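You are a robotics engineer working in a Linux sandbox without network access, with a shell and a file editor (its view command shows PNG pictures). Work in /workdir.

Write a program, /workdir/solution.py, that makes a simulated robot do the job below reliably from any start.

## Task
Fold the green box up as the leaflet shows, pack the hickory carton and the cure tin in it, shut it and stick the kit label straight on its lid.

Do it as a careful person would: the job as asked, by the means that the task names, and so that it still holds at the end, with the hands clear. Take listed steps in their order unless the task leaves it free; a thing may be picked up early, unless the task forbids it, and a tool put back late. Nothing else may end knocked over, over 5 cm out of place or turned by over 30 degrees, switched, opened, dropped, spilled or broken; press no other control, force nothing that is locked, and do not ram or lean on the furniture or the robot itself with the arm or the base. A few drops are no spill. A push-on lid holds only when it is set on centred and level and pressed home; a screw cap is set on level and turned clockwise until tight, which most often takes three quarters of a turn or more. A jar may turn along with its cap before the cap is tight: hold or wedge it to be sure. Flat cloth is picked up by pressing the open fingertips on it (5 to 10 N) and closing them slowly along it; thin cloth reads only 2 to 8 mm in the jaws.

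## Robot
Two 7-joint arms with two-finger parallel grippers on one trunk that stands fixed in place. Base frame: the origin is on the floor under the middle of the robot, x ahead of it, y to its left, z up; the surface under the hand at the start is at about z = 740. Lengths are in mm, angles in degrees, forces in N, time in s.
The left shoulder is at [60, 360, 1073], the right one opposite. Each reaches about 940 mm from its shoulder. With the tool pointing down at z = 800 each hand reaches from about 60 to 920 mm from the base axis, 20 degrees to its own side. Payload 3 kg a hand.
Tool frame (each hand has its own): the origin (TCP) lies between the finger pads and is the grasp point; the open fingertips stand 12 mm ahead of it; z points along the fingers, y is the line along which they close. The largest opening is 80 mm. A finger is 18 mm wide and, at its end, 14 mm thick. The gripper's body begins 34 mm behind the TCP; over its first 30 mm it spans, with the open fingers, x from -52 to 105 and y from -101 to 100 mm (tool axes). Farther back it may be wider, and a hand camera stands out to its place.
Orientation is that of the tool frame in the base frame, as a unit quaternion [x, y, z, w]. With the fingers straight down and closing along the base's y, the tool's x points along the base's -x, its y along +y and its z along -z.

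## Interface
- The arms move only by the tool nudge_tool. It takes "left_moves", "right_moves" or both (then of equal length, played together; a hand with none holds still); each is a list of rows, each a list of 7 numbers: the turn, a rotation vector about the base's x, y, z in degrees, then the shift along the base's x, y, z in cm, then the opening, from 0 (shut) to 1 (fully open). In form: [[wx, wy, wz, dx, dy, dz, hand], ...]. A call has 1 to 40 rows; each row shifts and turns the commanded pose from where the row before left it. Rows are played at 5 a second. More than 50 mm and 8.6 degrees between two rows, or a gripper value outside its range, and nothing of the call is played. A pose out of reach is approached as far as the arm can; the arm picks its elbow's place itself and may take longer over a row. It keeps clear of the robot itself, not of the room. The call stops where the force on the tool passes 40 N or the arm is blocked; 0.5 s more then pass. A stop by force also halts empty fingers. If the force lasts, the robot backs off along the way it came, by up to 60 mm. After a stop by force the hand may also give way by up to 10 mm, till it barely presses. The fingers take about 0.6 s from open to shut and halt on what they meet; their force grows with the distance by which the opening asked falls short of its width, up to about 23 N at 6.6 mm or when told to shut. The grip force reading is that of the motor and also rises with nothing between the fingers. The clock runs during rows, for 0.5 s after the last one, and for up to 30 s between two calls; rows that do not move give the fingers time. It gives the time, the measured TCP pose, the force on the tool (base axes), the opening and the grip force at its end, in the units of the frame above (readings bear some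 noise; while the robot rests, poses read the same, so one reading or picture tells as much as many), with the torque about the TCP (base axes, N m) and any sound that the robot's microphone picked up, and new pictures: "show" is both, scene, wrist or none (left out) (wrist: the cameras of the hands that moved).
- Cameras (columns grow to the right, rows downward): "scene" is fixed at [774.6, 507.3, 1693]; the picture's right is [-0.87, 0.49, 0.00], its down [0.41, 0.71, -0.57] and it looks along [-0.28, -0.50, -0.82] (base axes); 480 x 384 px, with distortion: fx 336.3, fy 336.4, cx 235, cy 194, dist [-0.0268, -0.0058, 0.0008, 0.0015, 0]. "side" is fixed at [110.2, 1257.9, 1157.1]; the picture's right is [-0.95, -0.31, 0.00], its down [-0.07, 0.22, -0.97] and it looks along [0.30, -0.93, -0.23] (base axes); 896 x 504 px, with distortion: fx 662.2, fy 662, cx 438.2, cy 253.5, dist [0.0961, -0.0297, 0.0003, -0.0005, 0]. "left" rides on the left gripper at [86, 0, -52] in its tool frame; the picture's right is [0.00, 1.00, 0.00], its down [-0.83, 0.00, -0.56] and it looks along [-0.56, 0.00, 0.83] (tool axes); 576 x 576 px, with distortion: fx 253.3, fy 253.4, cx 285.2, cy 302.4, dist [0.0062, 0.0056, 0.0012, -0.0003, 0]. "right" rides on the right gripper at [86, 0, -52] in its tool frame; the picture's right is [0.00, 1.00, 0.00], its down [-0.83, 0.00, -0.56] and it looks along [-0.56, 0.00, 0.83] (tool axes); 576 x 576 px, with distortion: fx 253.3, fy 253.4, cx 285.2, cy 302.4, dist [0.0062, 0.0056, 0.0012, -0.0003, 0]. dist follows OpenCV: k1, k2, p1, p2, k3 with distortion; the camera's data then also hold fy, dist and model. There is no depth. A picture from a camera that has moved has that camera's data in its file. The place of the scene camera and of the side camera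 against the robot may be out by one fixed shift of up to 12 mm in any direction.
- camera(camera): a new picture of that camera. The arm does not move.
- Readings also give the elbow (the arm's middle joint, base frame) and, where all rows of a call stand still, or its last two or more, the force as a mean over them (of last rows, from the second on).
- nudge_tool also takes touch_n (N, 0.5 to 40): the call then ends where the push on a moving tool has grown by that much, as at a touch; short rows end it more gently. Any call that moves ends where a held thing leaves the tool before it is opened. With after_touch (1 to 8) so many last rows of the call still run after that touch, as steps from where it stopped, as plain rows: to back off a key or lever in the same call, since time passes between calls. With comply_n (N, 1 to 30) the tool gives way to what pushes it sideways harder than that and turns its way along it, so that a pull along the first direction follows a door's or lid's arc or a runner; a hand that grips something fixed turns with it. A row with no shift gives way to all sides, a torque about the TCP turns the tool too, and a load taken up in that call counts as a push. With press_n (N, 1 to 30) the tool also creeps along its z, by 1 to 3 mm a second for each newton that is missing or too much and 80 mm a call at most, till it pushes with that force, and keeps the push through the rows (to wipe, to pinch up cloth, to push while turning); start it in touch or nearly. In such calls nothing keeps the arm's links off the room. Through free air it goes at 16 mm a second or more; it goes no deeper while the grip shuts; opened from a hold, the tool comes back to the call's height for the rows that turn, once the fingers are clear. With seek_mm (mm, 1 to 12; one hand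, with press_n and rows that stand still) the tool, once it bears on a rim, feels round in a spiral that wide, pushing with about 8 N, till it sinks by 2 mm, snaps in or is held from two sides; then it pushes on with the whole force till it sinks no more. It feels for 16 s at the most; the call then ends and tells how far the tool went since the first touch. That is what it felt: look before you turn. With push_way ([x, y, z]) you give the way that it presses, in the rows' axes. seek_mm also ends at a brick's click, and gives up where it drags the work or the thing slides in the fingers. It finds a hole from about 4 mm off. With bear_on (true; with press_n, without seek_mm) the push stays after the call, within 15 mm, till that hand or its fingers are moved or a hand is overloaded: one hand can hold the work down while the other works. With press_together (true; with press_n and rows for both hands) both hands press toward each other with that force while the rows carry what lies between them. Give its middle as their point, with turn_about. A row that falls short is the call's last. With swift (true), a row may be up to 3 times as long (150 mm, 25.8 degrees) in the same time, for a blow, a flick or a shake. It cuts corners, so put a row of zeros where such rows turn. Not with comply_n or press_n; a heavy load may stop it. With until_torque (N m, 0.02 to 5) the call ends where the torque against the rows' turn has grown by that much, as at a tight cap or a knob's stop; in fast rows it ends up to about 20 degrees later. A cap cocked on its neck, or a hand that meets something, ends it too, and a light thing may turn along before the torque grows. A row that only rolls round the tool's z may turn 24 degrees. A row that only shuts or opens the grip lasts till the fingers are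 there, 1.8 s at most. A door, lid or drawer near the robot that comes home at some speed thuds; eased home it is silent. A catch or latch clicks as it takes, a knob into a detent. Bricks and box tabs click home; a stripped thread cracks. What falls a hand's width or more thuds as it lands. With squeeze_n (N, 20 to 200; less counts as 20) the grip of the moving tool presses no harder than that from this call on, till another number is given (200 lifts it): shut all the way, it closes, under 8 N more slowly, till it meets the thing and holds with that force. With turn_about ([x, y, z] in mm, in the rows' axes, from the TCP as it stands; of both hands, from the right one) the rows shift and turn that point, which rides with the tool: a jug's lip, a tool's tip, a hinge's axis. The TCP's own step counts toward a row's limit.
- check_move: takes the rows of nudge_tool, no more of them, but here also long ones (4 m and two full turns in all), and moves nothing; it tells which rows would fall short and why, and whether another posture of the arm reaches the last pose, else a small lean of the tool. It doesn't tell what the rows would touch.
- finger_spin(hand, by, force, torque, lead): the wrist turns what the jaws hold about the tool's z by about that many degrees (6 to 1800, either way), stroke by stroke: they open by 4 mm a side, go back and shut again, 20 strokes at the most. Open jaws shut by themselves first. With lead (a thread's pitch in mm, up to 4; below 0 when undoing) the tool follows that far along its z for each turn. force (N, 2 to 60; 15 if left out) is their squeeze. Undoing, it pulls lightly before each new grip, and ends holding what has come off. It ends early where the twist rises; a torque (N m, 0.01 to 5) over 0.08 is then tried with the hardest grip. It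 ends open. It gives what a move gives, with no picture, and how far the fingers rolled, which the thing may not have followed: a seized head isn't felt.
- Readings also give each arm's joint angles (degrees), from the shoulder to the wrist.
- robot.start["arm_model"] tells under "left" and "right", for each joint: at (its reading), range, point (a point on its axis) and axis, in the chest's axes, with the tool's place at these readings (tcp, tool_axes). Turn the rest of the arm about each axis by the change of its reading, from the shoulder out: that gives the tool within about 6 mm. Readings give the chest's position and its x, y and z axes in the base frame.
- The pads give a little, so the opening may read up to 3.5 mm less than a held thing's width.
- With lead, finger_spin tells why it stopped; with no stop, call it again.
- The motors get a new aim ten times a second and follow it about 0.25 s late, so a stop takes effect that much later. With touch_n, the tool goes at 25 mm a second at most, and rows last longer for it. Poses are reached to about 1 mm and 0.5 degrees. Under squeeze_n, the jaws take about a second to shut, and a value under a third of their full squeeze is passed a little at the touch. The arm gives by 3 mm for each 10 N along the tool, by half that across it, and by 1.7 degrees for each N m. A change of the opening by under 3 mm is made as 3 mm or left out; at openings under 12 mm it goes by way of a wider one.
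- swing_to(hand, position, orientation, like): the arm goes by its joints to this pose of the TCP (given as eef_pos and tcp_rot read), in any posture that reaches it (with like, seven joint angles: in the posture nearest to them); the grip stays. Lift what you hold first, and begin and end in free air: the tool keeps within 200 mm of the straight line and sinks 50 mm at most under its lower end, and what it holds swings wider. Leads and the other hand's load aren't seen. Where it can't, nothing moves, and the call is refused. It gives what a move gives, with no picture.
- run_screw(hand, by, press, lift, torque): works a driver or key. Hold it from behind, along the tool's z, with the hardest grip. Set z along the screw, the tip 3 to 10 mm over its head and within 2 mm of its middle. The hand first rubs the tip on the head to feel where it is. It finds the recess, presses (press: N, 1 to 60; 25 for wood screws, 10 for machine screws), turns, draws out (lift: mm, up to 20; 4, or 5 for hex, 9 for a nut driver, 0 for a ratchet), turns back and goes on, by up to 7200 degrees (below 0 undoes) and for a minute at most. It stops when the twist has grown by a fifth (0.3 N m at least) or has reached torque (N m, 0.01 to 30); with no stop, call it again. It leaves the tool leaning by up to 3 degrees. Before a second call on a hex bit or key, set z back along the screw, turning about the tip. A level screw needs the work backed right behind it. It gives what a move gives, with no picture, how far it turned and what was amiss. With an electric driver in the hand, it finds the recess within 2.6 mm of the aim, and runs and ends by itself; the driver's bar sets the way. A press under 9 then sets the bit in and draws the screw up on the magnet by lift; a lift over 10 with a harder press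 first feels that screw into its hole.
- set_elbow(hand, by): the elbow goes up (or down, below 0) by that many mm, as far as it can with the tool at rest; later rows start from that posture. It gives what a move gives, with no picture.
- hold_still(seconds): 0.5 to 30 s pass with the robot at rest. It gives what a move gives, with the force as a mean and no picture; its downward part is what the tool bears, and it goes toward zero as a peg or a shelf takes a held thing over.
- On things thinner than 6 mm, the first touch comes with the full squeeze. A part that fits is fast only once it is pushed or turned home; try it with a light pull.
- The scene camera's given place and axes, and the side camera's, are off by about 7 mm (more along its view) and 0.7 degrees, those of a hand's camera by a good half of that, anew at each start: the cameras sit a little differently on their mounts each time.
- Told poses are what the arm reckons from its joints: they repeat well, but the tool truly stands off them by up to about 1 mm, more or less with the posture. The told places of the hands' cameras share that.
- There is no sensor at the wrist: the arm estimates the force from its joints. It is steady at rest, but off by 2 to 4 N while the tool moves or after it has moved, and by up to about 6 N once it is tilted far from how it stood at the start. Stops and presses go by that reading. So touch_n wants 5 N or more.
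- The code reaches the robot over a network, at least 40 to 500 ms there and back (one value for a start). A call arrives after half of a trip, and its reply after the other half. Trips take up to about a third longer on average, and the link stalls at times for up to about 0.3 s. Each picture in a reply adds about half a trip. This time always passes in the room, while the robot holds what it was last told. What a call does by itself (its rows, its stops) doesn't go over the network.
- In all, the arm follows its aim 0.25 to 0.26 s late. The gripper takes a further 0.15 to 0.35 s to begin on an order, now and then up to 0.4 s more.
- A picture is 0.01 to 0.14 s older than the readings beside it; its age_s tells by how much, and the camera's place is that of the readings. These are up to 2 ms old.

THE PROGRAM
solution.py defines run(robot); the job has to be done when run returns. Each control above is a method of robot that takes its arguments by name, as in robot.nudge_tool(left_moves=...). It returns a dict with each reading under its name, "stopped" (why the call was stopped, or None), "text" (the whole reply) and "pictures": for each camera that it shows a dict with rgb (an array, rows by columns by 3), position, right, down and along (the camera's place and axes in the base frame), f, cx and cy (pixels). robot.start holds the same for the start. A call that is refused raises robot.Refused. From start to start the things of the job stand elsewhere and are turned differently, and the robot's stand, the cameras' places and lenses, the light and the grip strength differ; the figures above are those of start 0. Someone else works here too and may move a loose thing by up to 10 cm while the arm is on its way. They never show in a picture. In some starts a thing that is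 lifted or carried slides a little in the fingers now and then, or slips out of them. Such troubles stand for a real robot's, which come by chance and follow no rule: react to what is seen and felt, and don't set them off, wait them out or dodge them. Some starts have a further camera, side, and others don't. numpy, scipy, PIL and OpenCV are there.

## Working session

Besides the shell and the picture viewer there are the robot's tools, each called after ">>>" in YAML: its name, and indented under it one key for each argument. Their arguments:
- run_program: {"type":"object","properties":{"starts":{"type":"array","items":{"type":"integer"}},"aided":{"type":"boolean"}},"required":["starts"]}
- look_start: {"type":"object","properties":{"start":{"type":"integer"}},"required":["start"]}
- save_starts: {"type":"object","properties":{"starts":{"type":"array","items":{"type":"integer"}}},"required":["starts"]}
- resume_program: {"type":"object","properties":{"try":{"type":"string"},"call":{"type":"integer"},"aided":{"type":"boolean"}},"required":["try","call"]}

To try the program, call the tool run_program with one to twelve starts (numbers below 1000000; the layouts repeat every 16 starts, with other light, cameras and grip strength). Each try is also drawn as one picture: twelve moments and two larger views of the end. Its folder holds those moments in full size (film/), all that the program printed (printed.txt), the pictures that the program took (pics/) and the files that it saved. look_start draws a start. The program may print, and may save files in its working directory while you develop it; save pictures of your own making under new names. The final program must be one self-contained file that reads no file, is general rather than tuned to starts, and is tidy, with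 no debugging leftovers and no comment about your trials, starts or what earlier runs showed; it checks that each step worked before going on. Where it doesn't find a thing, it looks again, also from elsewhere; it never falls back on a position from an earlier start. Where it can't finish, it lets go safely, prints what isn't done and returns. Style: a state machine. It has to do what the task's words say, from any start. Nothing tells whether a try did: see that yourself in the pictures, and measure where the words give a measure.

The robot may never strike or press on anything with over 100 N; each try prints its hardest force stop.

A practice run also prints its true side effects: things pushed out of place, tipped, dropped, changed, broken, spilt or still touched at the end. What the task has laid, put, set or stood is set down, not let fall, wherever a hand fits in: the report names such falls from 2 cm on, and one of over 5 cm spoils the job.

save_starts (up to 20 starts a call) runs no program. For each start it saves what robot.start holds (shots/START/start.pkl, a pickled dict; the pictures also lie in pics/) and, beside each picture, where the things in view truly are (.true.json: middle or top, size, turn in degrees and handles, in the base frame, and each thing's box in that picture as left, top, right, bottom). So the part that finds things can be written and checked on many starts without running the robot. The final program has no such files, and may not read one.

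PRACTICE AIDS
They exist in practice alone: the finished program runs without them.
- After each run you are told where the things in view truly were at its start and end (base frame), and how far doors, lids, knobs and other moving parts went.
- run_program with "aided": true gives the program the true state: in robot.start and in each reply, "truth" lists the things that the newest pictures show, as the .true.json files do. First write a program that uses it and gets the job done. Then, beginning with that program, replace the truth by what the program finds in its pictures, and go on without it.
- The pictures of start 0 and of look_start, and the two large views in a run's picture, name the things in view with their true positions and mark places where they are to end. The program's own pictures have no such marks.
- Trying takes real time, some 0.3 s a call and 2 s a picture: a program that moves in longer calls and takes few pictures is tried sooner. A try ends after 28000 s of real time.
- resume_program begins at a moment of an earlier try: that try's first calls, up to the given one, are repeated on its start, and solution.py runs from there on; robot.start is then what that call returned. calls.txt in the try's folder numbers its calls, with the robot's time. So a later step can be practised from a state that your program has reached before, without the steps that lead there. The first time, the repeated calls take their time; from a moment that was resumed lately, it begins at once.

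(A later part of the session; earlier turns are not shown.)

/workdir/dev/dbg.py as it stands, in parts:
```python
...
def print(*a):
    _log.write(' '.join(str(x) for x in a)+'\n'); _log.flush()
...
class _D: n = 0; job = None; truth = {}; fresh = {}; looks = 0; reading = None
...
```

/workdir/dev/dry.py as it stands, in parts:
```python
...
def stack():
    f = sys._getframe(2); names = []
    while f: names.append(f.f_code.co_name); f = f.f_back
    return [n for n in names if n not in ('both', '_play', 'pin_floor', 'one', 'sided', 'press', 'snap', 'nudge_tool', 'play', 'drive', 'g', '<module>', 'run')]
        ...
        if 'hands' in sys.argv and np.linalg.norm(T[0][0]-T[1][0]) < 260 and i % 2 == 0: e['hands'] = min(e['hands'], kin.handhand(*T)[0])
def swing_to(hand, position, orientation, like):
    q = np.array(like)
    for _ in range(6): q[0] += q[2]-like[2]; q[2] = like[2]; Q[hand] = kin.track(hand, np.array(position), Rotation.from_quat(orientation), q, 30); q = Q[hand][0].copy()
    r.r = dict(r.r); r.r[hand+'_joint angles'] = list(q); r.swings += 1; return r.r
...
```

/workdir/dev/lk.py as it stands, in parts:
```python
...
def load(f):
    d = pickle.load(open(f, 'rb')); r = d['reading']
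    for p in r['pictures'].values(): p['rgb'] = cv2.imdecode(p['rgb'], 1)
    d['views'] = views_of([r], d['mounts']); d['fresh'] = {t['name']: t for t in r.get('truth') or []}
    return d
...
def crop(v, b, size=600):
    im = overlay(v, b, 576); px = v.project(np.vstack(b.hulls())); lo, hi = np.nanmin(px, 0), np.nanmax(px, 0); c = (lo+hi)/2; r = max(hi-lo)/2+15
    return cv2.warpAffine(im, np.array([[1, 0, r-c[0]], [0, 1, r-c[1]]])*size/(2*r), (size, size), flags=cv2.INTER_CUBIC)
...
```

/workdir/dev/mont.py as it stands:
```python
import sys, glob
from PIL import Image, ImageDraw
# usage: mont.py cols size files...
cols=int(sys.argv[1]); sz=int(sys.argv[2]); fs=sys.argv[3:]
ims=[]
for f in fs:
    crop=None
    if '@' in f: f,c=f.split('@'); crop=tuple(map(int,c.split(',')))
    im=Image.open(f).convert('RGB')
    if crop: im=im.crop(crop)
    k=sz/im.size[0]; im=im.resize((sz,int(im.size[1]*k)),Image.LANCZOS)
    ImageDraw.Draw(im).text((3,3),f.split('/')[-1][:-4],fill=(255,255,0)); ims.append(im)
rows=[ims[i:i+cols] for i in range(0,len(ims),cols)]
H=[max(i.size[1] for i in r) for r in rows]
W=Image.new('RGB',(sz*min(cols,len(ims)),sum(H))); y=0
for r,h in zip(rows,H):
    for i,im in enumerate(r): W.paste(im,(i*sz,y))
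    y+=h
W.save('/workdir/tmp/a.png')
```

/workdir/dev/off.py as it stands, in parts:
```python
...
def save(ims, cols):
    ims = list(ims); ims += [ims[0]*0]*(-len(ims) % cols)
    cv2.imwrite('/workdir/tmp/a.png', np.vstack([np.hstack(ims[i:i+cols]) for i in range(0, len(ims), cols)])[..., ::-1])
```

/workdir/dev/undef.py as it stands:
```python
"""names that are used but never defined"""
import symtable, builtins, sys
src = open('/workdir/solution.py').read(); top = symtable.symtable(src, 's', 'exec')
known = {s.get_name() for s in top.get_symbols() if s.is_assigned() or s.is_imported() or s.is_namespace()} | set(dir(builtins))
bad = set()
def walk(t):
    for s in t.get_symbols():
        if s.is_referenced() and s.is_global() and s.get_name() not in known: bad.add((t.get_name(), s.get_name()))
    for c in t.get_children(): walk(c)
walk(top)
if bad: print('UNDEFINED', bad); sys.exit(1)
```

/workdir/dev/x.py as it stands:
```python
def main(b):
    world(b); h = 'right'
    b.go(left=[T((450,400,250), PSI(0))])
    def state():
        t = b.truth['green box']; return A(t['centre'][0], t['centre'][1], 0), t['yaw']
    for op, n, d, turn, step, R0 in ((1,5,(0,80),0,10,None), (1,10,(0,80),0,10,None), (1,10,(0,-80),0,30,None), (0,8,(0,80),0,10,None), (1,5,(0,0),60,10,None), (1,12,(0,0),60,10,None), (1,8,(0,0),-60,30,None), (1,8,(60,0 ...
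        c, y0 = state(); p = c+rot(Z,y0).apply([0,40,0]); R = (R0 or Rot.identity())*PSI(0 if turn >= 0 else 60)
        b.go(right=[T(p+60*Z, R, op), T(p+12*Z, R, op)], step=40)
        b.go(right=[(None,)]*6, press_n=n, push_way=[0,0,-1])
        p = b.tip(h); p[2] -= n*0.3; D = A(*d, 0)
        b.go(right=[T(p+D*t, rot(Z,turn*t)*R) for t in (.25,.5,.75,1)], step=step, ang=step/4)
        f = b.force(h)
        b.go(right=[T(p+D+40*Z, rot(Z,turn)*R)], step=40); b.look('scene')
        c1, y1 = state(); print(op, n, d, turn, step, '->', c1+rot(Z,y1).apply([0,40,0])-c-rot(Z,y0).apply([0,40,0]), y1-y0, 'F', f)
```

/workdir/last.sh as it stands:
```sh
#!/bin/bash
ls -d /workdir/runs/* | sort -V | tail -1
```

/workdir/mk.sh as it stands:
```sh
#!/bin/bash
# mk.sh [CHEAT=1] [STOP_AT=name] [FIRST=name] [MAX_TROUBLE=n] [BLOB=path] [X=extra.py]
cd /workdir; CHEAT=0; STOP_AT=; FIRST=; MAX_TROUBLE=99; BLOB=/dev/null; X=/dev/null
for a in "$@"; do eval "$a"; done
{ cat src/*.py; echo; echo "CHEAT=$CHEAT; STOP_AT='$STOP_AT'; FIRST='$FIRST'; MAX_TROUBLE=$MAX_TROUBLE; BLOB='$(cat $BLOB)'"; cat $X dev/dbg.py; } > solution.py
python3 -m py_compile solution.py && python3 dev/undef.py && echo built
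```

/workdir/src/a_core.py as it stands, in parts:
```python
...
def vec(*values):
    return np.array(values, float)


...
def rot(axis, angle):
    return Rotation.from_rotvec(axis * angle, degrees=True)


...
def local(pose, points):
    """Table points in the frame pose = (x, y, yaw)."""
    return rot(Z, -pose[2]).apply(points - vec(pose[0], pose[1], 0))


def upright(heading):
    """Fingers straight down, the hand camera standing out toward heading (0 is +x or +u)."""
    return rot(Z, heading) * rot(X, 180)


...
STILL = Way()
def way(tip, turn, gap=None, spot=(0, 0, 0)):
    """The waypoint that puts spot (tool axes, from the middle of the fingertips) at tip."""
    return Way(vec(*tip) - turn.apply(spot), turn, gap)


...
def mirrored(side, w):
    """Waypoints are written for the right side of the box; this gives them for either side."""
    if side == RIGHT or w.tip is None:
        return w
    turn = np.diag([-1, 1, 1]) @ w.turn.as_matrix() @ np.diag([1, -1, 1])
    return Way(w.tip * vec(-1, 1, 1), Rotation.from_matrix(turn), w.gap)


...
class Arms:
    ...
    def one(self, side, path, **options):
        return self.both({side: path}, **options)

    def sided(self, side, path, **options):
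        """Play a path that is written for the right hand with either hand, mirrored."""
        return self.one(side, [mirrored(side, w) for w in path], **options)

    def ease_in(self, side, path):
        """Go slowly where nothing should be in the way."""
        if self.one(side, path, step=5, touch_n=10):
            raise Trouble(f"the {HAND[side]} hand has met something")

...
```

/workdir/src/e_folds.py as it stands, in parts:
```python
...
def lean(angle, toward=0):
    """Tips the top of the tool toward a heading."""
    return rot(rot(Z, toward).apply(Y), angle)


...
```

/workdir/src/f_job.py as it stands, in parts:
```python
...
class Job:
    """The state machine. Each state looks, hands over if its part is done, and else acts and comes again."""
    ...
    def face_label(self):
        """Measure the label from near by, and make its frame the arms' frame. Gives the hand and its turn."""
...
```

View /workdir/tmp/a.png

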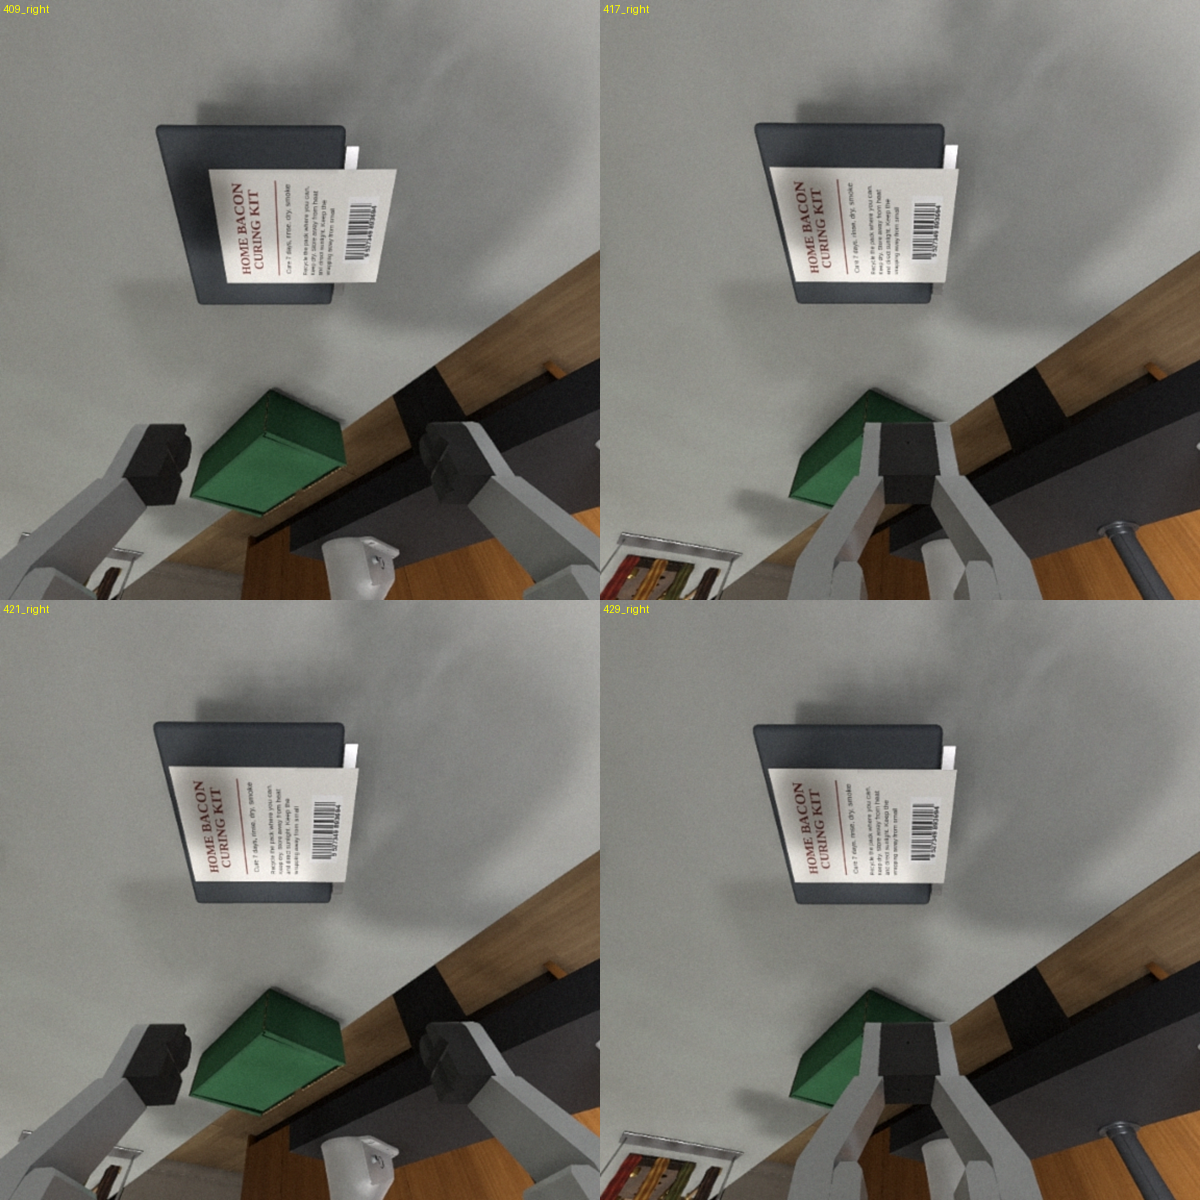

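```bash
cd /workdir && ls runs/122_start172/state3*.bin; sed -n '430,445p' runs/122_start172/log.txt | cut -c1-200; grep -n "^35[0-9]\|^ *35[0-9]" runs/122_start172/calls.txt | cut -c1-160; python3 - <<'E'
import pickle,glob
d=pickle.load(open(sorted(glob.glob('runs/122_start172/look*.pkl'))[-1],'rb'))
for k,v in d['truth'].items():
    if 'label' in k or 'feed' in k: print(v)
E
ls dev tmp | head -80
```

```text
runs/122_start172/state303.bin
runs/122_start172/state316.bin
runs/122_start172/state318.bin
runs/122_start172/state334.bin
runs/122_start172/state336.bin
runs/122_start172/state353.bin
runs/122_start172/state354.bin
runs/122_start172/state364.bin
  #349 shut_lid:1434 t=965 | l[-0.6 -48.4 74.4] F[1 2 1] g70.3 J[34 19 -1 137 -77 13 17][18 55 11 78 24 72 -173] ## F=90 B=91 lid=74 tk=101 Lw=93 Rw=91 box[-0 -0] y-1
  #350 shut_lid:1435 t=966 | l[-0.6 -54.1 64.3] F[-0 -2 2] g70.0 J[20 21 12 138 -45 15 -15][18 55 11 78 24 71 -173] ## F=89 B=91 lid=86 tk=93 Lw=93 Rw=91 box[-0 -0] y-1
  #351 shut_lid:1436 t=971 | r[259.5 59.3 219.8] F[-0 1 -2] g80.0 ## F=89 lid=87 tk=92 Lw=93 Rw=91 box[-0 -0] y-1
  #352 shut_lid:1437 t=973 | l[-0.3 -53.1 56.7] F[-2 -2 12] g70.1 J[23 22 10 138 -48 14 -12][21 7 -4 126 1 48 -119] ## F=89 lid=92 tk=88 Lw=93 Rw=91 box[-0 -0] y-1
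  #353 shut_lid:1438 t=976 | l[-59.8 -75.5 195.5] F[0 -1 -0] g69.8 ## F=89 B=91 lid=92 tk=88 Lw=93 box[-0 -0] y-1
STATE shut #353 t=976
  #354 snap:1570 t=979 | l[-250.7 20.3 359.6] F[-0 -1 -1] g79.9 | r[250.4 19.5 359.2] F[-0 1 0] g80.0 ## Lw=93 Rw=91 box[-0 -0] y-1
LOOK #354 q=0.92 [522 56 -91] cpu0.7 err[0.5 -0.0 0.2] F=90 B=90 lid=85 tk=90
STATE stick_label #354 t=979
  #355 snap:1570 t=983 | r[-29.9 0.3 205.0] F[-1 -0 -1] g80.0 ## Lw=93 Rw=91 box[-374 52] y-37
  #356 peel_label:1454 t=985 | r[0.1 -28.7 99.0] F[-0 1 -1] g80.0 ## Lw=93 Rw=91 box[-373 55] y-37 label[-0.0 0.7 75.0] y-0.4 t0
  #357 peel_label:1455 t=988 | r[-0.9 -16.7 72.2] F[-0 -1 -2] g80.0 ## B=91 Rw=91 box[-373 55] y-37 label[-0.0 0.7 75.0] y-0.4 t0
  #358 peel_label:1456 t=992 | r[0.1 10.1 96.5] F[1 -1 -2] g80.0 ## B=91 Rw=91 box[-373 55] y-37 label[-0.6 23.5 76.0] y-0.4 t0
  #359 peel_label:1457 t=995 | r[-0.0 -27.6 86.6] F[1 2 -0] g0.0 ## B=91 Rw=91 box[-373 55] y-37 label[-0.6 23.5 76.0] y-0.4 t0
  #360 peel_label:1458 t=997 | r[0.3 -24.3 104.1] F[1 -0 -2] g0.0 ## Lw=93 Rw=91 box[-373 55] y-37 label[-0.6 23.5 76.0] y-0.4 t0
  #361 peel_label:1459 t=999 | r[0.3 -12.0 140.2] F[1 0 -2] g0.0 ## Lw=93 Rw=91 box[-373 55] y-37 label[-0.6 23.5 76.0] y-0.4 t0
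350:350 966.3 s nudge_tool
351:351 970.6 s nudge_tool
352:352 973.1 s nudge_tool
353:353 975.8 s nudge_tool
354:354 979.3 s nudge_tool
355:355 982.8 s nudge_tool
356:356 985.0 s nudge_tool
357:357 987.7 s nudge_tool
358:358 991.6 s nudge_tool
359:359 994.7 s nudge_tool
{'name': 'kit label', 'centre': [717.0, -262.0, 816.0], 'size': [76.0, 114.0, 0.0], 'yaw': -54.0, 'tilt': 0, 'foot_top_z': [815.0, 816.0]}
{'name': 'label feeder', 'centre': [720.0, -261.0, 777.0], 'size': [120.0, 118.0, 75.0], 'yaw': -54.0, 'tilt': 0, 'foot_top_z': [740.0, 815.0]}
dev:
dbg.py
dry.py
e1.py
e10.py
e11.py
e12.py
e13.py
e14.py
e15.py
e16.py
e17.py
e18.py
e2.py
e3.py
e4.py
e5.py
e6.py
e7.py
e8.py
e9.py
ed.py
hl.py
hyp.py
k2.py
kin.py
lib.py
lk.py
mkstate.py
mont.py
off.py
part.py
rect.py
s1.py
s2.py
s3.py
s4.py
st.py
stub.py
sv.py
truth.py
undef.py
x.py
x1.py
x2.py
x3.py
x_check.py
x_lay.py
x_let.py
x_peel.py
x_shut.py
x_spike.py
x_survey.py

tmp:
a.png
avg.npy
b.png
c12.py
c16.py
d0.txt
d1.txt
ed1.py
geom.py
k1.py
k10.py
k11.py
k12.py
k2.py
k3.py
k4.py
k5.py
k6.py
k7.py
k8.py
k9.py
meet.txt
mos.py
p.py
scenes.png
```

```bash
cd /workdir && cat dev/x_peel.py; cat lg.sh sm.sh
```

```text
def _peel(self):
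    """peel test"""
    arms = self.arms
    side, turn = self.face_label()
    print('HAND', side, turn.as_rotvec(degrees=True))
    peel_label(arms, side, turn)
    arms.frame = self.shut_pose
    arms.one(side, [way((19, 0, 220), mirrored(side, way((0, 0, 0), turn)).turn)], step=20)
    arms.one(side, [way((19, 0, 200), rot(X, 45) * mirrored(side, way((0, 0, 0), turn)).turn)], step=20)
    arms.both({-side: [way((-side * 200, 0, 200), lean(20 * -side) * upright(90 + 90 * side))], side: [STILL]}, show="wrist")
    l = _D.truth['kit label']; print('LABEL', local(arms.frame, vec(*l['centre'])) - Z * 740, l['yaw'] - arms.frame[2], l['tilt'], l.get('size'))
    raise _End
Job.clear_table = _peel
#!/bin/bash
# lg.sh [dir-or-start] [from to]: without a range, only the main lines
R=$(/workdir/last.sh); if [ -n "$1" ] && [ "$1" != . ]; then R=$(ls -d /workdir/runs/*start$1 /workdir/runs/*start$1_* /workdir/runs/$1* 2>/dev/null | sort -V | tail -1); fi; echo $R
if [ -n "$2" ]; then awk -v a=$2 -v b=$3 '/^  #/{n=substr($1,2)+0} n>=a && n<=b' $R/log.txt | sed -E 's/ \(the readings are from after.*measured one//' | cut -c1-${W:-210}
else grep -E '^[^ ]|^  [^#]|STOP|\|\|' $R/log.txt | grep -vE '^ITEM.*err\[-?[0-2]\.. -?[0-2]\.. -?[0-2]\..\]' | sed -E 's/ \(the readings are from after.*measured one//; s/ cpu[0-9.]+//' | awk '/^STATE/{printf "%s%s ", $2, $3; next} {print}' | cut -c1-${W:-210}; fi
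grep -v "^$" $R/printed.txt | grep -vE "^(STATE|LOOK|  #|END|TROUBLE|RESULT|FINISHED|ITEM)" | tail -5
#!/bin/bash
# sm.sh run-number: short summary of each start
for R in /workdir/runs/$1_start*; do echo "== $(basename $R)"
grep -E '^(STATE|TROUBLE|RESULT|FINISHED|Not done|Traceback|letting)|STOP|out of reach|Error' $R/log.txt | grep -v 'held thing left the tool.*##' | sed -E 's/ \(the readings are from after.*measured one//; s/; the commanded pose is now the measured one//; s/ J\[[^]]*\]\[[^]]*\]//; s/, approached as far as the arm can//' | awk '/^STATE/{if($2==p){n++}else{if(p)printf "%s%s%s ", p, s, (n>1?"x" n:""); p=$2; s=$3; n=1}; next} {if(p)printf "%s%s%s", p, s, (n>1?"x" n:""); p=""; print ""; printf "%s ", substr($0,1,'${W:-230}')} END{print ""}'
done
```

```bash
cd /workdir && cat > dev/x_peel2.py <<'E'

PATH = ((-58, 57), (-56.5, 63), (-54, 69), (-50, 74), (-45, 79), (-39, 83), (-33, 86), (-28, 87))
OLD = ((-56, 63), (-53, 65), (-49, 69), (-44, 74), (-39, 79), (-33, 84), (-28, 87))
def _peel(self):
    """peel test"""
    arms = self.arms
    side, turn = self.face_label()
    def astride(v, z, gap=80):
        return way((0, v, z), rot(X, 13) * turn, gap, (0, gap / 2, 0))
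    def say():
        l = _D.truth['kit label']; print('   L', np.array2string(local(arms.frame, vec(*l['centre'])) - Z * 740, formatter={'float': lambda x: '%.1f' % x}), l['tilt'], l['foot_top_z'], l['size'])
    path = OLD if MODE == 'old' else PATH
    arms.sided(side, [astride(-68, 130), astride(-68, 90)])
    arms.one(-side, [mirrored(side, way((-300, -40, 250), upright(180), 80)), mirrored(side, way((-170, -40, 100), lean(40, 180) * upright(180), 80))], step=40)
    arms.ease_in(side, [mirrored(side, astride(v, path[0][1])) for v in (-68, path[0][0])])
    for spot in path[1:]:
        arms.sided(side, [astride(*spot)], step=3, loaded=True)
        arms.one(-side, [STILL], show='wrist'); say()
    for gap in (40, 16, 0):
        arms.sided(side, [astride(-28, 87, gap)] * 3, loaded=True)
        arms.one(-side, [STILL], show='wrist'); say()
    for spot in ((-24, 104), (-12, 140)):
        arms.sided(side, [astride(*spot, 0)], step=5)
        arms.one(-side, [STILL], show='wrist'); say()
    raise _End
Job.clear_table = _peel
E
(echo "MODE='old'"; cat dev/x_peel2.py) > tmp/x.py; ./mk.sh X=tmp/x.py
```

```text
built
```

>>> run_program:
  starts: [172]
  aided: true

```text
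start 172: the program ran to its end; ended at 62 s after 30 calls; force stops 0; side effects: ck label is still touched; picture: runs/123_start172/film.png
truly, at the start (base frame, mm): green box middle [722.0, 80.0, 742.0], turned 70.0 degrees; hickory carton middle [671.0, 468.0, 750.0], turned 157.0 degrees; green box inside top [719.0, 82.0, 743.0], turned 70.0 degrees; cure tin middle [503.0, 339.0, 750.0], turned 119.0 degrees; kit label middle [699.0, -276.0, 815.0], turned -54.0 degrees; green box right lid wing middle [578.0, 262.0, 742.0], turned to -0.0 degrees (shut 90.0, open 0.0); green box tuck flap middle [450.0, 179.0, 742.0], turned to 0.0 degrees (shut 90.0, open 0.0); green box left inner wall middle [650.0, -119.0, 742.0], turned to -0.0 degrees (shut 90.0, open 0.0); green box left back ear middle [584.0, -13.0, 742.0], turned to -0.0 degrees (shut 90.0, open 0.0); green box left wall top middle [662.0, -86.0, 742.0], turned to -0.0 degrees (shut 90.0, open 0.0); green box lid middle [538.0, 147.0, 742.0], turned to -0.0 degrees (shut 90.0, open 0.0); green box left lid wing middle [495.0, 34.0, 742.0], turned to -0.0 degrees (shut 90.0, open 0.0); green box left outer wall middle [674.0, -52.0, 742.0], turned to 0.0 degrees (shut 90.0, open 0.0); label feeder middle [720.0, -261.0, 777.0], turned -54.0 degrees; green box right back ear middle [677.0, 240.0, 742.0], turned to -0.0 degrees (shut 90.0, open 0.0); green box back wall middle [629.0, 114.0, 742.0], turned to -0.0 degrees (shut 90.0, open 0.0)
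truly, at the end (base frame, mm): green box middle [722.0, 80.0, 742.0], turned 70.0 degrees; hickory carton middle [671.0, 468.0, 750.0], turned 157.0 degrees; green box inside top [719.0, 82.0, 743.0], turned 70.0 degrees; cure tin middle [503.0, 339.0, 750.0], turned 119.0 degrees; kit label middle [705.0, -273.0, 864.0], turned -54.0 degrees; label feeder middle [720.0, -261.0, 777.0], turned -54.0 degrees; green box left inner wall middle [650.0, -119.0, 742.0], turned to -0.0 degrees (shut 90.0, open 0.0); green box left wall top middle [662.0, -86.0, 742.0], turned to -0.0 degrees (shut 90.0, open 0.0); green box left back ear middle [584.0, -13.0, 742.0], turned to -0.0 degrees (shut 90.0, open 0.0); green box left outer wall middle [674.0, -52.0, 742.0], turned to 0.0 degrees (shut 90.0, open 0.0); green box left lid wing middle [495.0, 34.0, 742.0], turned to -0.0 degrees (shut 90.0, open 0.0); green box left front ear middle [768.0, -80.0, 742.0], turned to -0.0 degrees (shut 90.0, open 0.0); green box back wall middle [629.0, 114.0, 742.0], turned to -0.0 degrees (shut 90.0, open 0.0); filter lid middle [657.0, -565.0, 759.0], turned -90.0 degrees; green box lid middle [538.0, 147.0, 742.0], turned to -0.0 degrees (shut 90.0, open 0.0); green box front wall middle [815.0, 47.0, 742.0], turned to -0.0 degrees (shut 90.0, open 0.0)
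truly, parts that move: green box right lid wing turns from 90 (shut) to 0 (open) degrees: -0 at the start, -0 to -0 on the way, -0 at the end; green box tuck flap turns from 90 (shut) to 0 (open) degrees: 0 at the start, 0 to 0 on the way, 0 at the end; green box left inner wall turns from 90 (shut) to 0 (open) degrees: -0 at the start, -0 to -0 on the way, -0 at the end; green box left back ear turns from 90 (shut) to 0 (open) degrees: -0 at the start, -0 to -0 on the way, -0 at the end; green box left wall top turns from 90 (shut) to 0 (open) degrees: -0 at the start, -0 to -0 on the way, -0 at the end; green box lid turns from 90 (shut) to 0 (open) degrees: -0 at the start, -0 to -0 on the way, -0 at the end; green box left lid wing turns from 90 (shut) to 0 (open) degrees: -0 at the start, -0 to -0 on the way, -0 at the end; green box left outer wall turns from 90 (shut) to 0 (open) degrees: 0 at the start, 0 to 0 on the way, 0 at the end
```

```bash
cd /workdir && grep "   L" runs/123_start172/log.txt; P=runs/123_start172/pics; python3 dev/mont.py 4 330 $(ls $P/*left.png | tail -11 | sed 's/$/@140,180,440,480/')
```

```text
   L [-0.0 0.5 76.0] 0 [815.0, 816.0] [76.0, 114.0, 0.0]
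   L [0.4 2.7 83.0] 25 [815.0, 832.0] [76.0, 114.0, 0.0]
   L [-0.0 5.5 87.0] 37 [815.0, 839.0] [76.0, 114.0, 0.0]
   L [0.4 2.7 88.0] 14 [815.0, 841.0] [76.0, 114.0, 0.0]
   L [0.2 4.1 92.0] 21 [815.0, 849.0] [76.0, 114.0, 0.0]
   L [-0.0 5.5 95.0] 25 [815.0, 855.0] [76.0, 114.0, 0.0]
   L [0.6 6.3 95.0] 26 [815.0, 856.0] [76.0, 114.0, 0.0]
   L [0.6 6.3 95.0] 26 [815.0, 856.0] [76.0, 114.0, 0.0]
   L [0.6 6.3 97.0] 10 [815.0, 859.0] [76.0, 114.0, 0.0]
   L [1.7 7.9 106.0] 33 [815.0, 877.0] [76.0, 114.0, 0.0]
   L [1.2 7.1 124.0] 64 [815.0, 913.0] [76.0, 114.0, 0.0]
```

View /workdir/tmp/a.png

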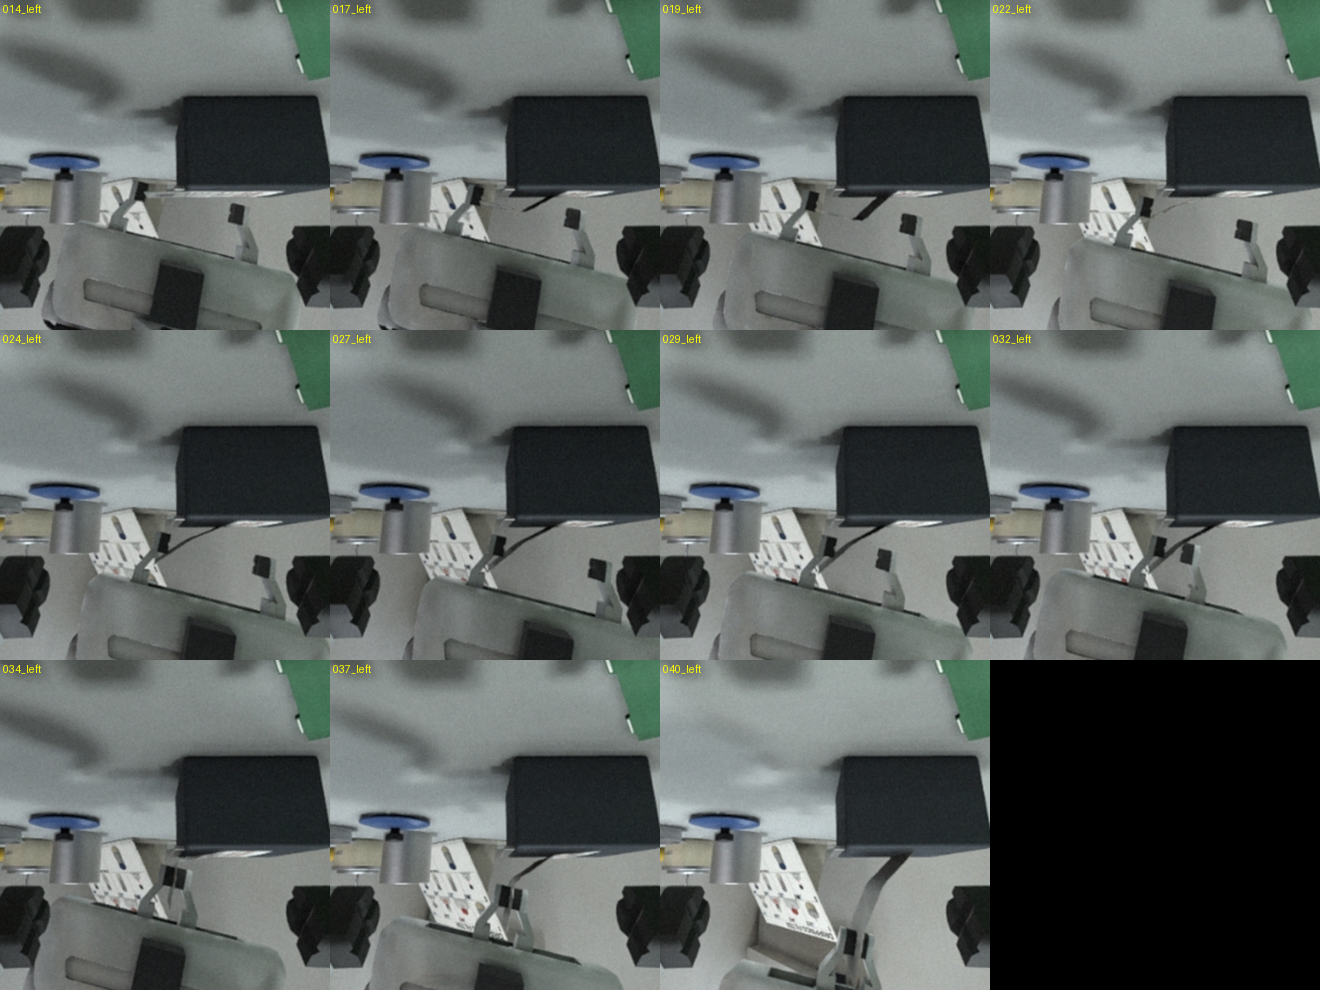

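```bash
cd /workdir && (echo "MODE='new'"; cat dev/x_peel2.py) > tmp/x.py; ./mk.sh X=tmp/x.py
```

```text
built
```

>>> run_program:
  starts: [172]
  aided: true

```text
start 172: the program ran to its end; ended at 67 s after 32 calls; force stops 0; side effects: ck label is still touched; picture: runs/124_start172/film.png
truly, at the start (base frame, mm): green box middle [722.0, 80.0, 742.0], turned 70.0 degrees; hickory carton middle [671.0, 468.0, 750.0], turned 157.0 degrees; green box inside top [719.0, 82.0, 743.0], turned 70.0 degrees; cure tin middle [503.0, 339.0, 750.0], turned 119.0 degrees; kit label middle [699.0, -276.0, 815.0], turned -54.0 degrees; green box right lid wing middle [578.0, 262.0, 742.0], turned to -0.0 degrees (shut 90.0, open 0.0); green box tuck flap middle [450.0, 179.0, 742.0], turned to 0.0 degrees (shut 90.0, open 0.0); green box left inner wall middle [650.0, -119.0, 742.0], turned to -0.0 degrees (shut 90.0, open 0.0); green box left back ear middle [584.0, -13.0, 742.0], turned to -0.0 degrees (shut 90.0, open 0.0); green box left wall top middle [662.0, -86.0, 742.0], turned to -0.0 degrees (shut 90.0, open 0.0); green box lid middle [538.0, 147.0, 742.0], turned to -0.0 degrees (shut 90.0, open 0.0); green box left lid wing middle [495.0, 34.0, 742.0], turned to -0.0 degrees (shut 90.0, open 0.0); green box left outer wall middle [674.0, -52.0, 742.0], turned to 0.0 degrees (shut 90.0, open 0.0); label feeder middle [720.0, -261.0, 777.0], turned -54.0 degrees; green box right back ear middle [677.0, 240.0, 742.0], turned to -0.0 degrees (shut 90.0, open 0.0); green box back wall middle [629.0, 114.0, 742.0], turned to -0.0 degrees (shut 90.0, open 0.0)
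truly, at the end (base frame, mm): green box middle [722.0, 80.0, 742.0], turned 70.0 degrees; hickory carton middle [671.0, 468.0, 750.0], turned 157.0 degrees; green box inside top [719.0, 82.0, 743.0], turned 70.0 degrees; cure tin middle [503.0, 339.0, 750.0], turned 119.0 degrees; kit label middle [710.0, -271.0, 860.0], turned -53.0 degrees; label feeder middle [720.0, -261.0, 777.0], turned -54.0 degrees; green box left inner wall middle [650.0, -119.0, 742.0], turned to -0.0 degrees (shut 90.0, open 0.0); green box left wall top middle [662.0, -86.0, 742.0], turned to -0.0 degrees (shut 90.0, open 0.0); green box left back ear middle [584.0, -13.0, 742.0], turned to -0.0 degrees (shut 90.0, open 0.0); green box left outer wall middle [674.0, -52.0, 742.0], turned to 0.0 degrees (shut 90.0, open 0.0); green box left lid wing middle [495.0, 34.0, 742.0], turned to -0.0 degrees (shut 90.0, open 0.0); green box left front ear middle [768.0, -80.0, 742.0], turned to -0.0 degrees (shut 90.0, open 0.0); green box back wall middle [629.0, 114.0, 742.0], turned to -0.0 degrees (shut 90.0, open 0.0); filter lid middle [657.0, -565.0, 759.0], turned -90.0 degrees; green box lid middle [538.0, 147.0, 742.0], turned to -0.0 degrees (shut 90.0, open 0.0); green box front wall middle [815.0, 47.0, 742.0], turned to -0.0 degrees (shut 90.0, open 0.0)
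truly, parts that move: green box right lid wing turns from 90 (shut) to 0 (open) degrees: -0 at the start, -0 to -0 on the way, -0 at the end; green box tuck flap turns from 90 (shut) to 0 (open) degrees: 0 at the start, 0 to 0 on the way, 0 at the end; green box left inner wall turns from 90 (shut) to 0 (open) degrees: -0 at the start, -0 to -0 on the way, -0 at the end; green box left back ear turns from 90 (shut) to 0 (open) degrees: -0 at the start, -0 to -0 on the way, -0 at the end; green box left wall top turns from 90 (shut) to 0 (open) degrees: -0 at the start, -0 to -0 on the way, -0 at the end; green box lid turns from 90 (shut) to 0 (open) degrees: -0 at the start, -0 to -0 on the way, -0 at the end; green box left lid wing turns from 90 (shut) to 0 (open) degrees: -0 at the start, -0 to -0 on the way, -0 at the end; green box left outer wall turns from 90 (shut) to 0 (open) degrees: 0 at the start, 0 to 0 on the way, 0 at the end
```

```bash
cd /workdir && grep "   L" runs/124_start172/log.txt | cut -c1-42; P=runs/124_start172/pics; python3 dev/mont.py 4 300 $(ls $P/*left.png | tail -12 | sed 's/$/@200,290,400,450/'); python3 -c "
from PIL import Image
im=Image.open('tmp/a.png'); w,h=im.size; H=h//3
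o=Image.new('RGB',im.size)
for r in range(3): o.paste(im.crop((0,r*H,w,r*H+H)).transpose(Image.FLIP_TOP_BOTTOM),(0,r*H))
o.save('tmp/a.png')"
```

```text
   L [-0.2 0.6 75.0] 0 [814.0, 816.0] [76.
   L [-0.2 0.6 76.0] 0 [815.0, 817.0] [76.
   L [0.9 7.2 76.0] 0 [815.0, 817.0] [76.0
   L [0.7 8.6 82.0] 0 [815.0, 830.0] [76.0
   L [-0.3 10.6 87.0] 0 [815.0, 839.0] [76
   L [0.7 13.6 90.0] 0 [815.0, 844.0] [76.
   L [0.5 15.0 91.0] 0 [815.0, 847.0] [76.
   L [0.3 11.4 93.0] 22 [815.0, 851.0] [76
   L [0.3 11.4 93.0] 20 [815.0, 851.0] [76
   L [1.5 8.0 94.0] 0 [815.0, 853.0] [76.0
   L [0.5 10.0 102.0] 27 [815.0, 870.0] [7
   L [2.3 12.4 120.0] 59 [815.0, 906.0] [7
```

View /workdir/tmp/a.png

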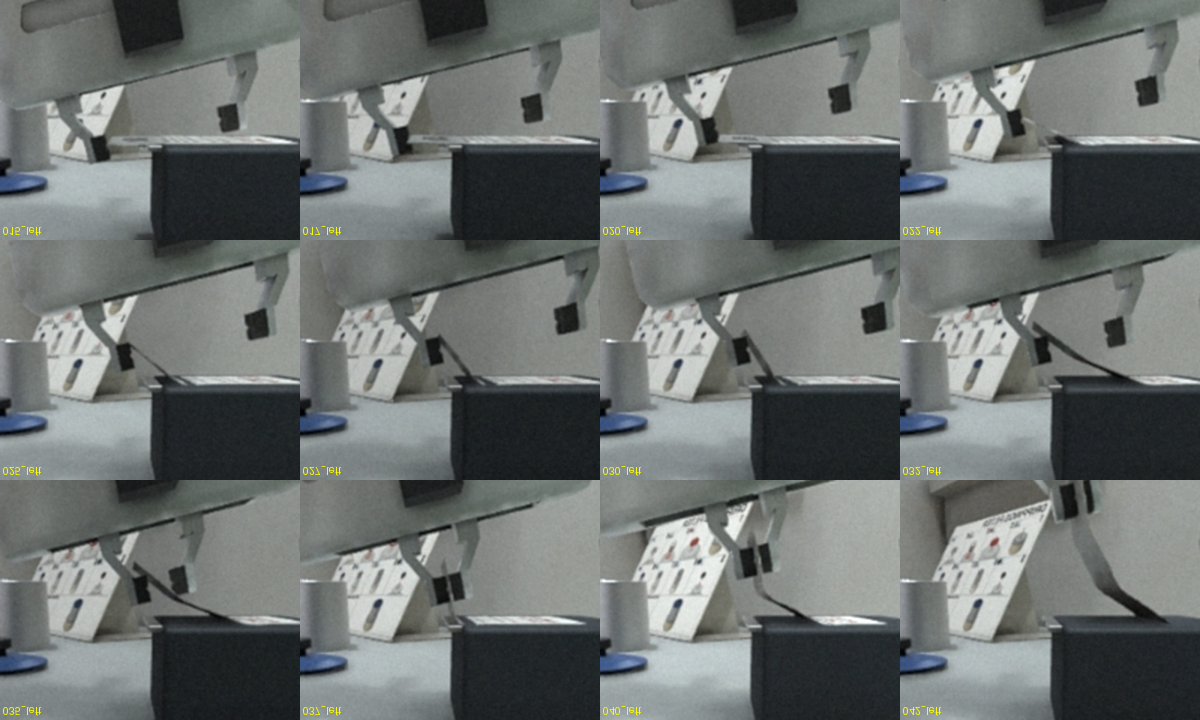

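```bash
cd /workdir && cat > tmp/pad.py <<'E'
import json, numpy as np, cv2
from PIL import Image
from scipy.spatial.transform import Rotation as R
# own-hand picture of start: finger seen from its camera; and side picture rectified on the plane x_label=0
j=json.load(open('runs/124_start172/pics/015_left.json')); print({k:v for k,v in j.items() if k!='rgb'})
im=np.array(Image.open('runs/124_start172/pics/015_left.png').convert('RGB'))
rot=R.from_euler('z',-54,degrees=True)
ys,zs=np.meshgrid(np.arange(-110,50,0.16),np.arange(130,40,-0.16))
P=rot.apply(np.stack([np.full(ys.size,-9.),ys.ravel(),zs.ravel()],1))+[699,-276,740]
A=np.array([j['right'],j['down'],j['along']]).T
s=(P-j['position'])@A
u=(s[:,0]/s[:,2]*j['f']+j['cx']).reshape(ys.shape).astype('f4'); v=(s[:,1]/s[:,2]*j['f']+j['cy']).reshape(ys.shape).astype('f4')
o=cv2.remap(im,u,v,cv2.INTER_CUBIC)
for y in range(-110,50,10): cv2.line(o,(int((y+110)/.16),0),(int((y+110)/.16),o.shape[0]),(255,255,0),1); cv2.putText(o,str(y),(int((y+110)/.16)+2,12),0,.4,(255,0,0))
for z in range(40,130,10): cv2.line(o,(0,int((130-z)/.16)),(o.shape[1],int((130-z)/.16)),(255,255,0),1); cv2.putText(o,str(z),(2,int((130-z)/.16)-2),0,.4,(255,0,0))
Image.fromarray(o).save('tmp/a.png')
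E
python3 tmp/pad.py; grep -n "_peel" runs/124_start172/log.txt | head -5 | cut -c1-150
```

```text
{'position': [501.9, -77.1, 833.3], 'right': [0.8051, 0.5931, 0.0008], 'down': [0.1614, -0.2204, 0.962], 'along': [0.5708, -0.7744, -0.2732], 'f': 253.3, 'cx': 285.2, 'cy': 302.4, 'fy': 253.4, 'dist': [0.0062, 0.0056, 0.0012, -0.0003, 0], 'model': 'radial', 'age_s': 0.02}
```

View /workdir/tmp/a.png

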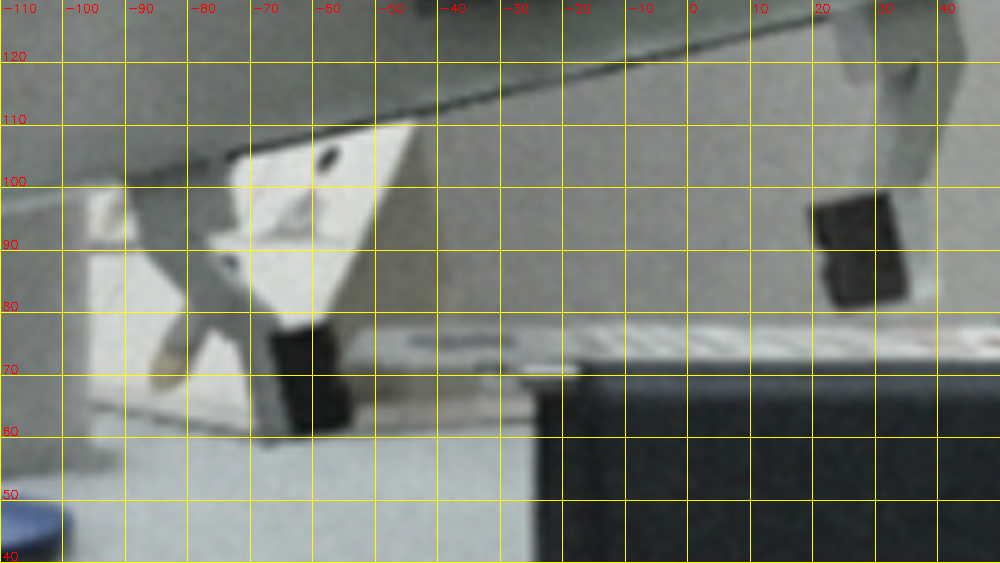

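```bash
cd /workdir && python3 - <<'E'
s=open('dev/x_peel2.py').read()
s=s.replace("PATH = ((-58, 57), (-56.5, 63), (-54, 69), (-50, 74), (-45, 79), (-39, 83), (-33, 86), (-28, 87))","PATH = ((-46, 55), (-46, 59), (-46, 63), (-44, 69.5), (-40, 76.5), (-34.5, 82.5), (-28, 87))")
s=s.replace("rot(X, 13) * turn","rot(X, np.interp(z, (59, 70), (18, 13))) * turn")
s=s.replace("arms.ease_in(side, [mirrored(side, astride(v, path[0][1])) for v in (-68, path[0][0])])","arms.ease_in(side, [mirrored(side, astride(v, path[0][1])) for v in (-68, path[0][0])]); arms.one(-side, [STILL], show='wrist'); say()")
open('dev/x_peel2.py','w').write(s)
E
(echo "MODE='new'"; cat dev/x_peel2.py) > tmp/x.py; ./mk.sh X=tmp/x.py
cat > dev/flip.sh <<'E'
P=runs/$1/pics; grep "   L" runs/$1/log.txt | cut -c1-42; python3 dev/mont.py 4 300 $(ls $P/*left.png | tail -12 | sed 's/$/@200,290,400,450/'); python3 -c "
from PIL import Image
im=Image.open('tmp/a.png'); w,h=im.size; H=h//3
o=Image.new('RGB',im.size)
for r in range(3): o.paste(im.crop((0,r*H,w,r*H+H)).transpose(Image.FLIP_TOP_BOTTOM),(0,r*H))
o.save('tmp/a.png')"
E
```

```text
built
```

>>> run_program:
  starts: [172]
  aided: true

```text
start 172: the program ran to its end; ended at 63 s after 31 calls; force stops 0; side effects: ck label is still touched; picture: runs/125_start172/film.png
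truly, at the start (base frame, mm): green box middle [722.0, 80.0, 742.0], turned 70.0 degrees; hickory carton middle [671.0, 468.0, 750.0], turned 157.0 degrees; green box inside top [719.0, 82.0, 743.0], turned 70.0 degrees; cure tin middle [503.0, 339.0, 750.0], turned 119.0 degrees; kit label middle [699.0, -276.0, 815.0], turned -54.0 degrees; green box right lid wing middle [578.0, 262.0, 742.0], turned to -0.0 degrees (shut 90.0, open 0.0); green box tuck flap middle [450.0, 179.0, 742.0], turned to 0.0 degrees (shut 90.0, open 0.0); green box left inner wall middle [650.0, -119.0, 742.0], turned to -0.0 degrees (shut 90.0, open 0.0); green box left back ear middle [584.0, -13.0, 742.0], turned to -0.0 degrees (shut 90.0, open 0.0); green box left wall top middle [662.0, -86.0, 742.0], turned to -0.0 degrees (shut 90.0, open 0.0); green box lid middle [538.0, 147.0, 742.0], turned to -0.0 degrees (shut 90.0, open 0.0); green box left lid wing middle [495.0, 34.0, 742.0], turned to -0.0 degrees (shut 90.0, open 0.0); green box left outer wall middle [674.0, -52.0, 742.0], turned to 0.0 degrees (shut 90.0, open 0.0); label feeder middle [720.0, -261.0, 777.0], turned -54.0 degrees; green box right back ear middle [677.0, 240.0, 742.0], turned to -0.0 degrees (shut 90.0, open 0.0); green box back wall middle [629.0, 114.0, 742.0], turned to -0.0 degrees (shut 90.0, open 0.0)
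truly, at the end (base frame, mm): green box middle [722.0, 80.0, 742.0], turned 70.0 degrees; hickory carton middle [671.0, 468.0, 750.0], turned 157.0 degrees; green box inside top [719.0, 82.0, 743.0], turned 70.0 degrees; cure tin middle [503.0, 339.0, 750.0], turned 119.0 degrees; kit label middle [710.0, -269.0, 860.0], turned -54.0 degrees; label feeder middle [720.0, -261.0, 777.0], turned -54.0 degrees; green box left inner wall middle [650.0, -119.0, 742.0], turned to -0.0 degrees (shut 90.0, open 0.0); green box left wall top middle [662.0, -86.0, 742.0], turned to -0.0 degrees (shut 90.0, open 0.0); green box left back ear middle [584.0, -13.0, 742.0], turned to -0.0 degrees (shut 90.0, open 0.0); green box left outer wall middle [674.0, -52.0, 742.0], turned to 0.0 degrees (shut 90.0, open 0.0); green box left lid wing middle [495.0, 34.0, 742.0], turned to -0.0 degrees (shut 90.0, open 0.0); green box left front ear middle [768.0, -80.0, 742.0], turned to -0.0 degrees (shut 90.0, open 0.0); green box back wall middle [629.0, 114.0, 742.0], turned to -0.0 degrees (shut 90.0, open 0.0); filter lid middle [657.0, -565.0, 759.0], turned -90.0 degrees; green box lid middle [538.0, 147.0, 742.0], turned to -0.0 degrees (shut 90.0, open 0.0); green box front wall middle [815.0, 47.0, 742.0], turned to -0.0 degrees (shut 90.0, open 0.0)
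truly, parts that move: green box right lid wing turns from 90 (shut) to 0 (open) degrees: -0 at the start, -0 to -0 on the way, -0 at the end; green box tuck flap turns from 90 (shut) to 0 (open) degrees: 0 at the start, 0 to 0 on the way, 0 at the end; green box left inner wall turns from 90 (shut) to 0 (open) degrees: -0 at the start, -0 to -0 on the way, -0 at the end; green box left back ear turns from 90 (shut) to 0 (open) degrees: -0 at the start, -0 to -0 on the way, -0 at the end; green box left wall top turns from 90 (shut) to 0 (open) degrees: -0 at the start, -0 to -0 on the way, -0 at the end; green box lid turns from 90 (shut) to 0 (open) degrees: -0 at the start, -0 to -0 on the way, -0 at the end; green box left lid wing turns from 90 (shut) to 0 (open) degrees: -0 at the start, -0 to -0 on the way, -0 at the end; green box left outer wall turns from 90 (shut) to 0 (open) degrees: 0 at the start, 0 to 0 on the way, 0 at the end
```

```bash
cd /workdir && bash dev/flip.sh 125_start172; grep "_peel.*| r" runs/125_start172/log.txt | cut -c1-160 | head -9
```

```text
   L [-0.1 0.6 75.0] 0 [814.0, 816.0] [76.
   L [-0.1 0.6 75.0] 0 [815.0, 816.0] [76.
   L [-0.1 0.6 78.0] 0 [815.0, 821.0] [76.
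   L [-0.3 2.0 82.0] 0 [815.0, 829.0] [76.
   L [0.1 4.2 86.0] 0 [815.0, 837.0] [76.0
   L [-0.3 7.0 90.0] 0 [815.0, 845.0] [76.
   L [0.4 11.4 93.0] 0 [815.0, 850.0] [76.
   L [0.4 11.4 93.0] 0 [815.0, 850.0] [76.
   L [0.4 11.4 93.0] 0 [815.0, 850.0] [76.
   L [0.0 9.2 94.0] 4 [815.0, 853.0] [76.0
   L [0.6 10.0 101.0] 22 [815.0, 867.0] [7
   L [0.8 13.6 120.0] 54 [815.0, 905.0] [7
```

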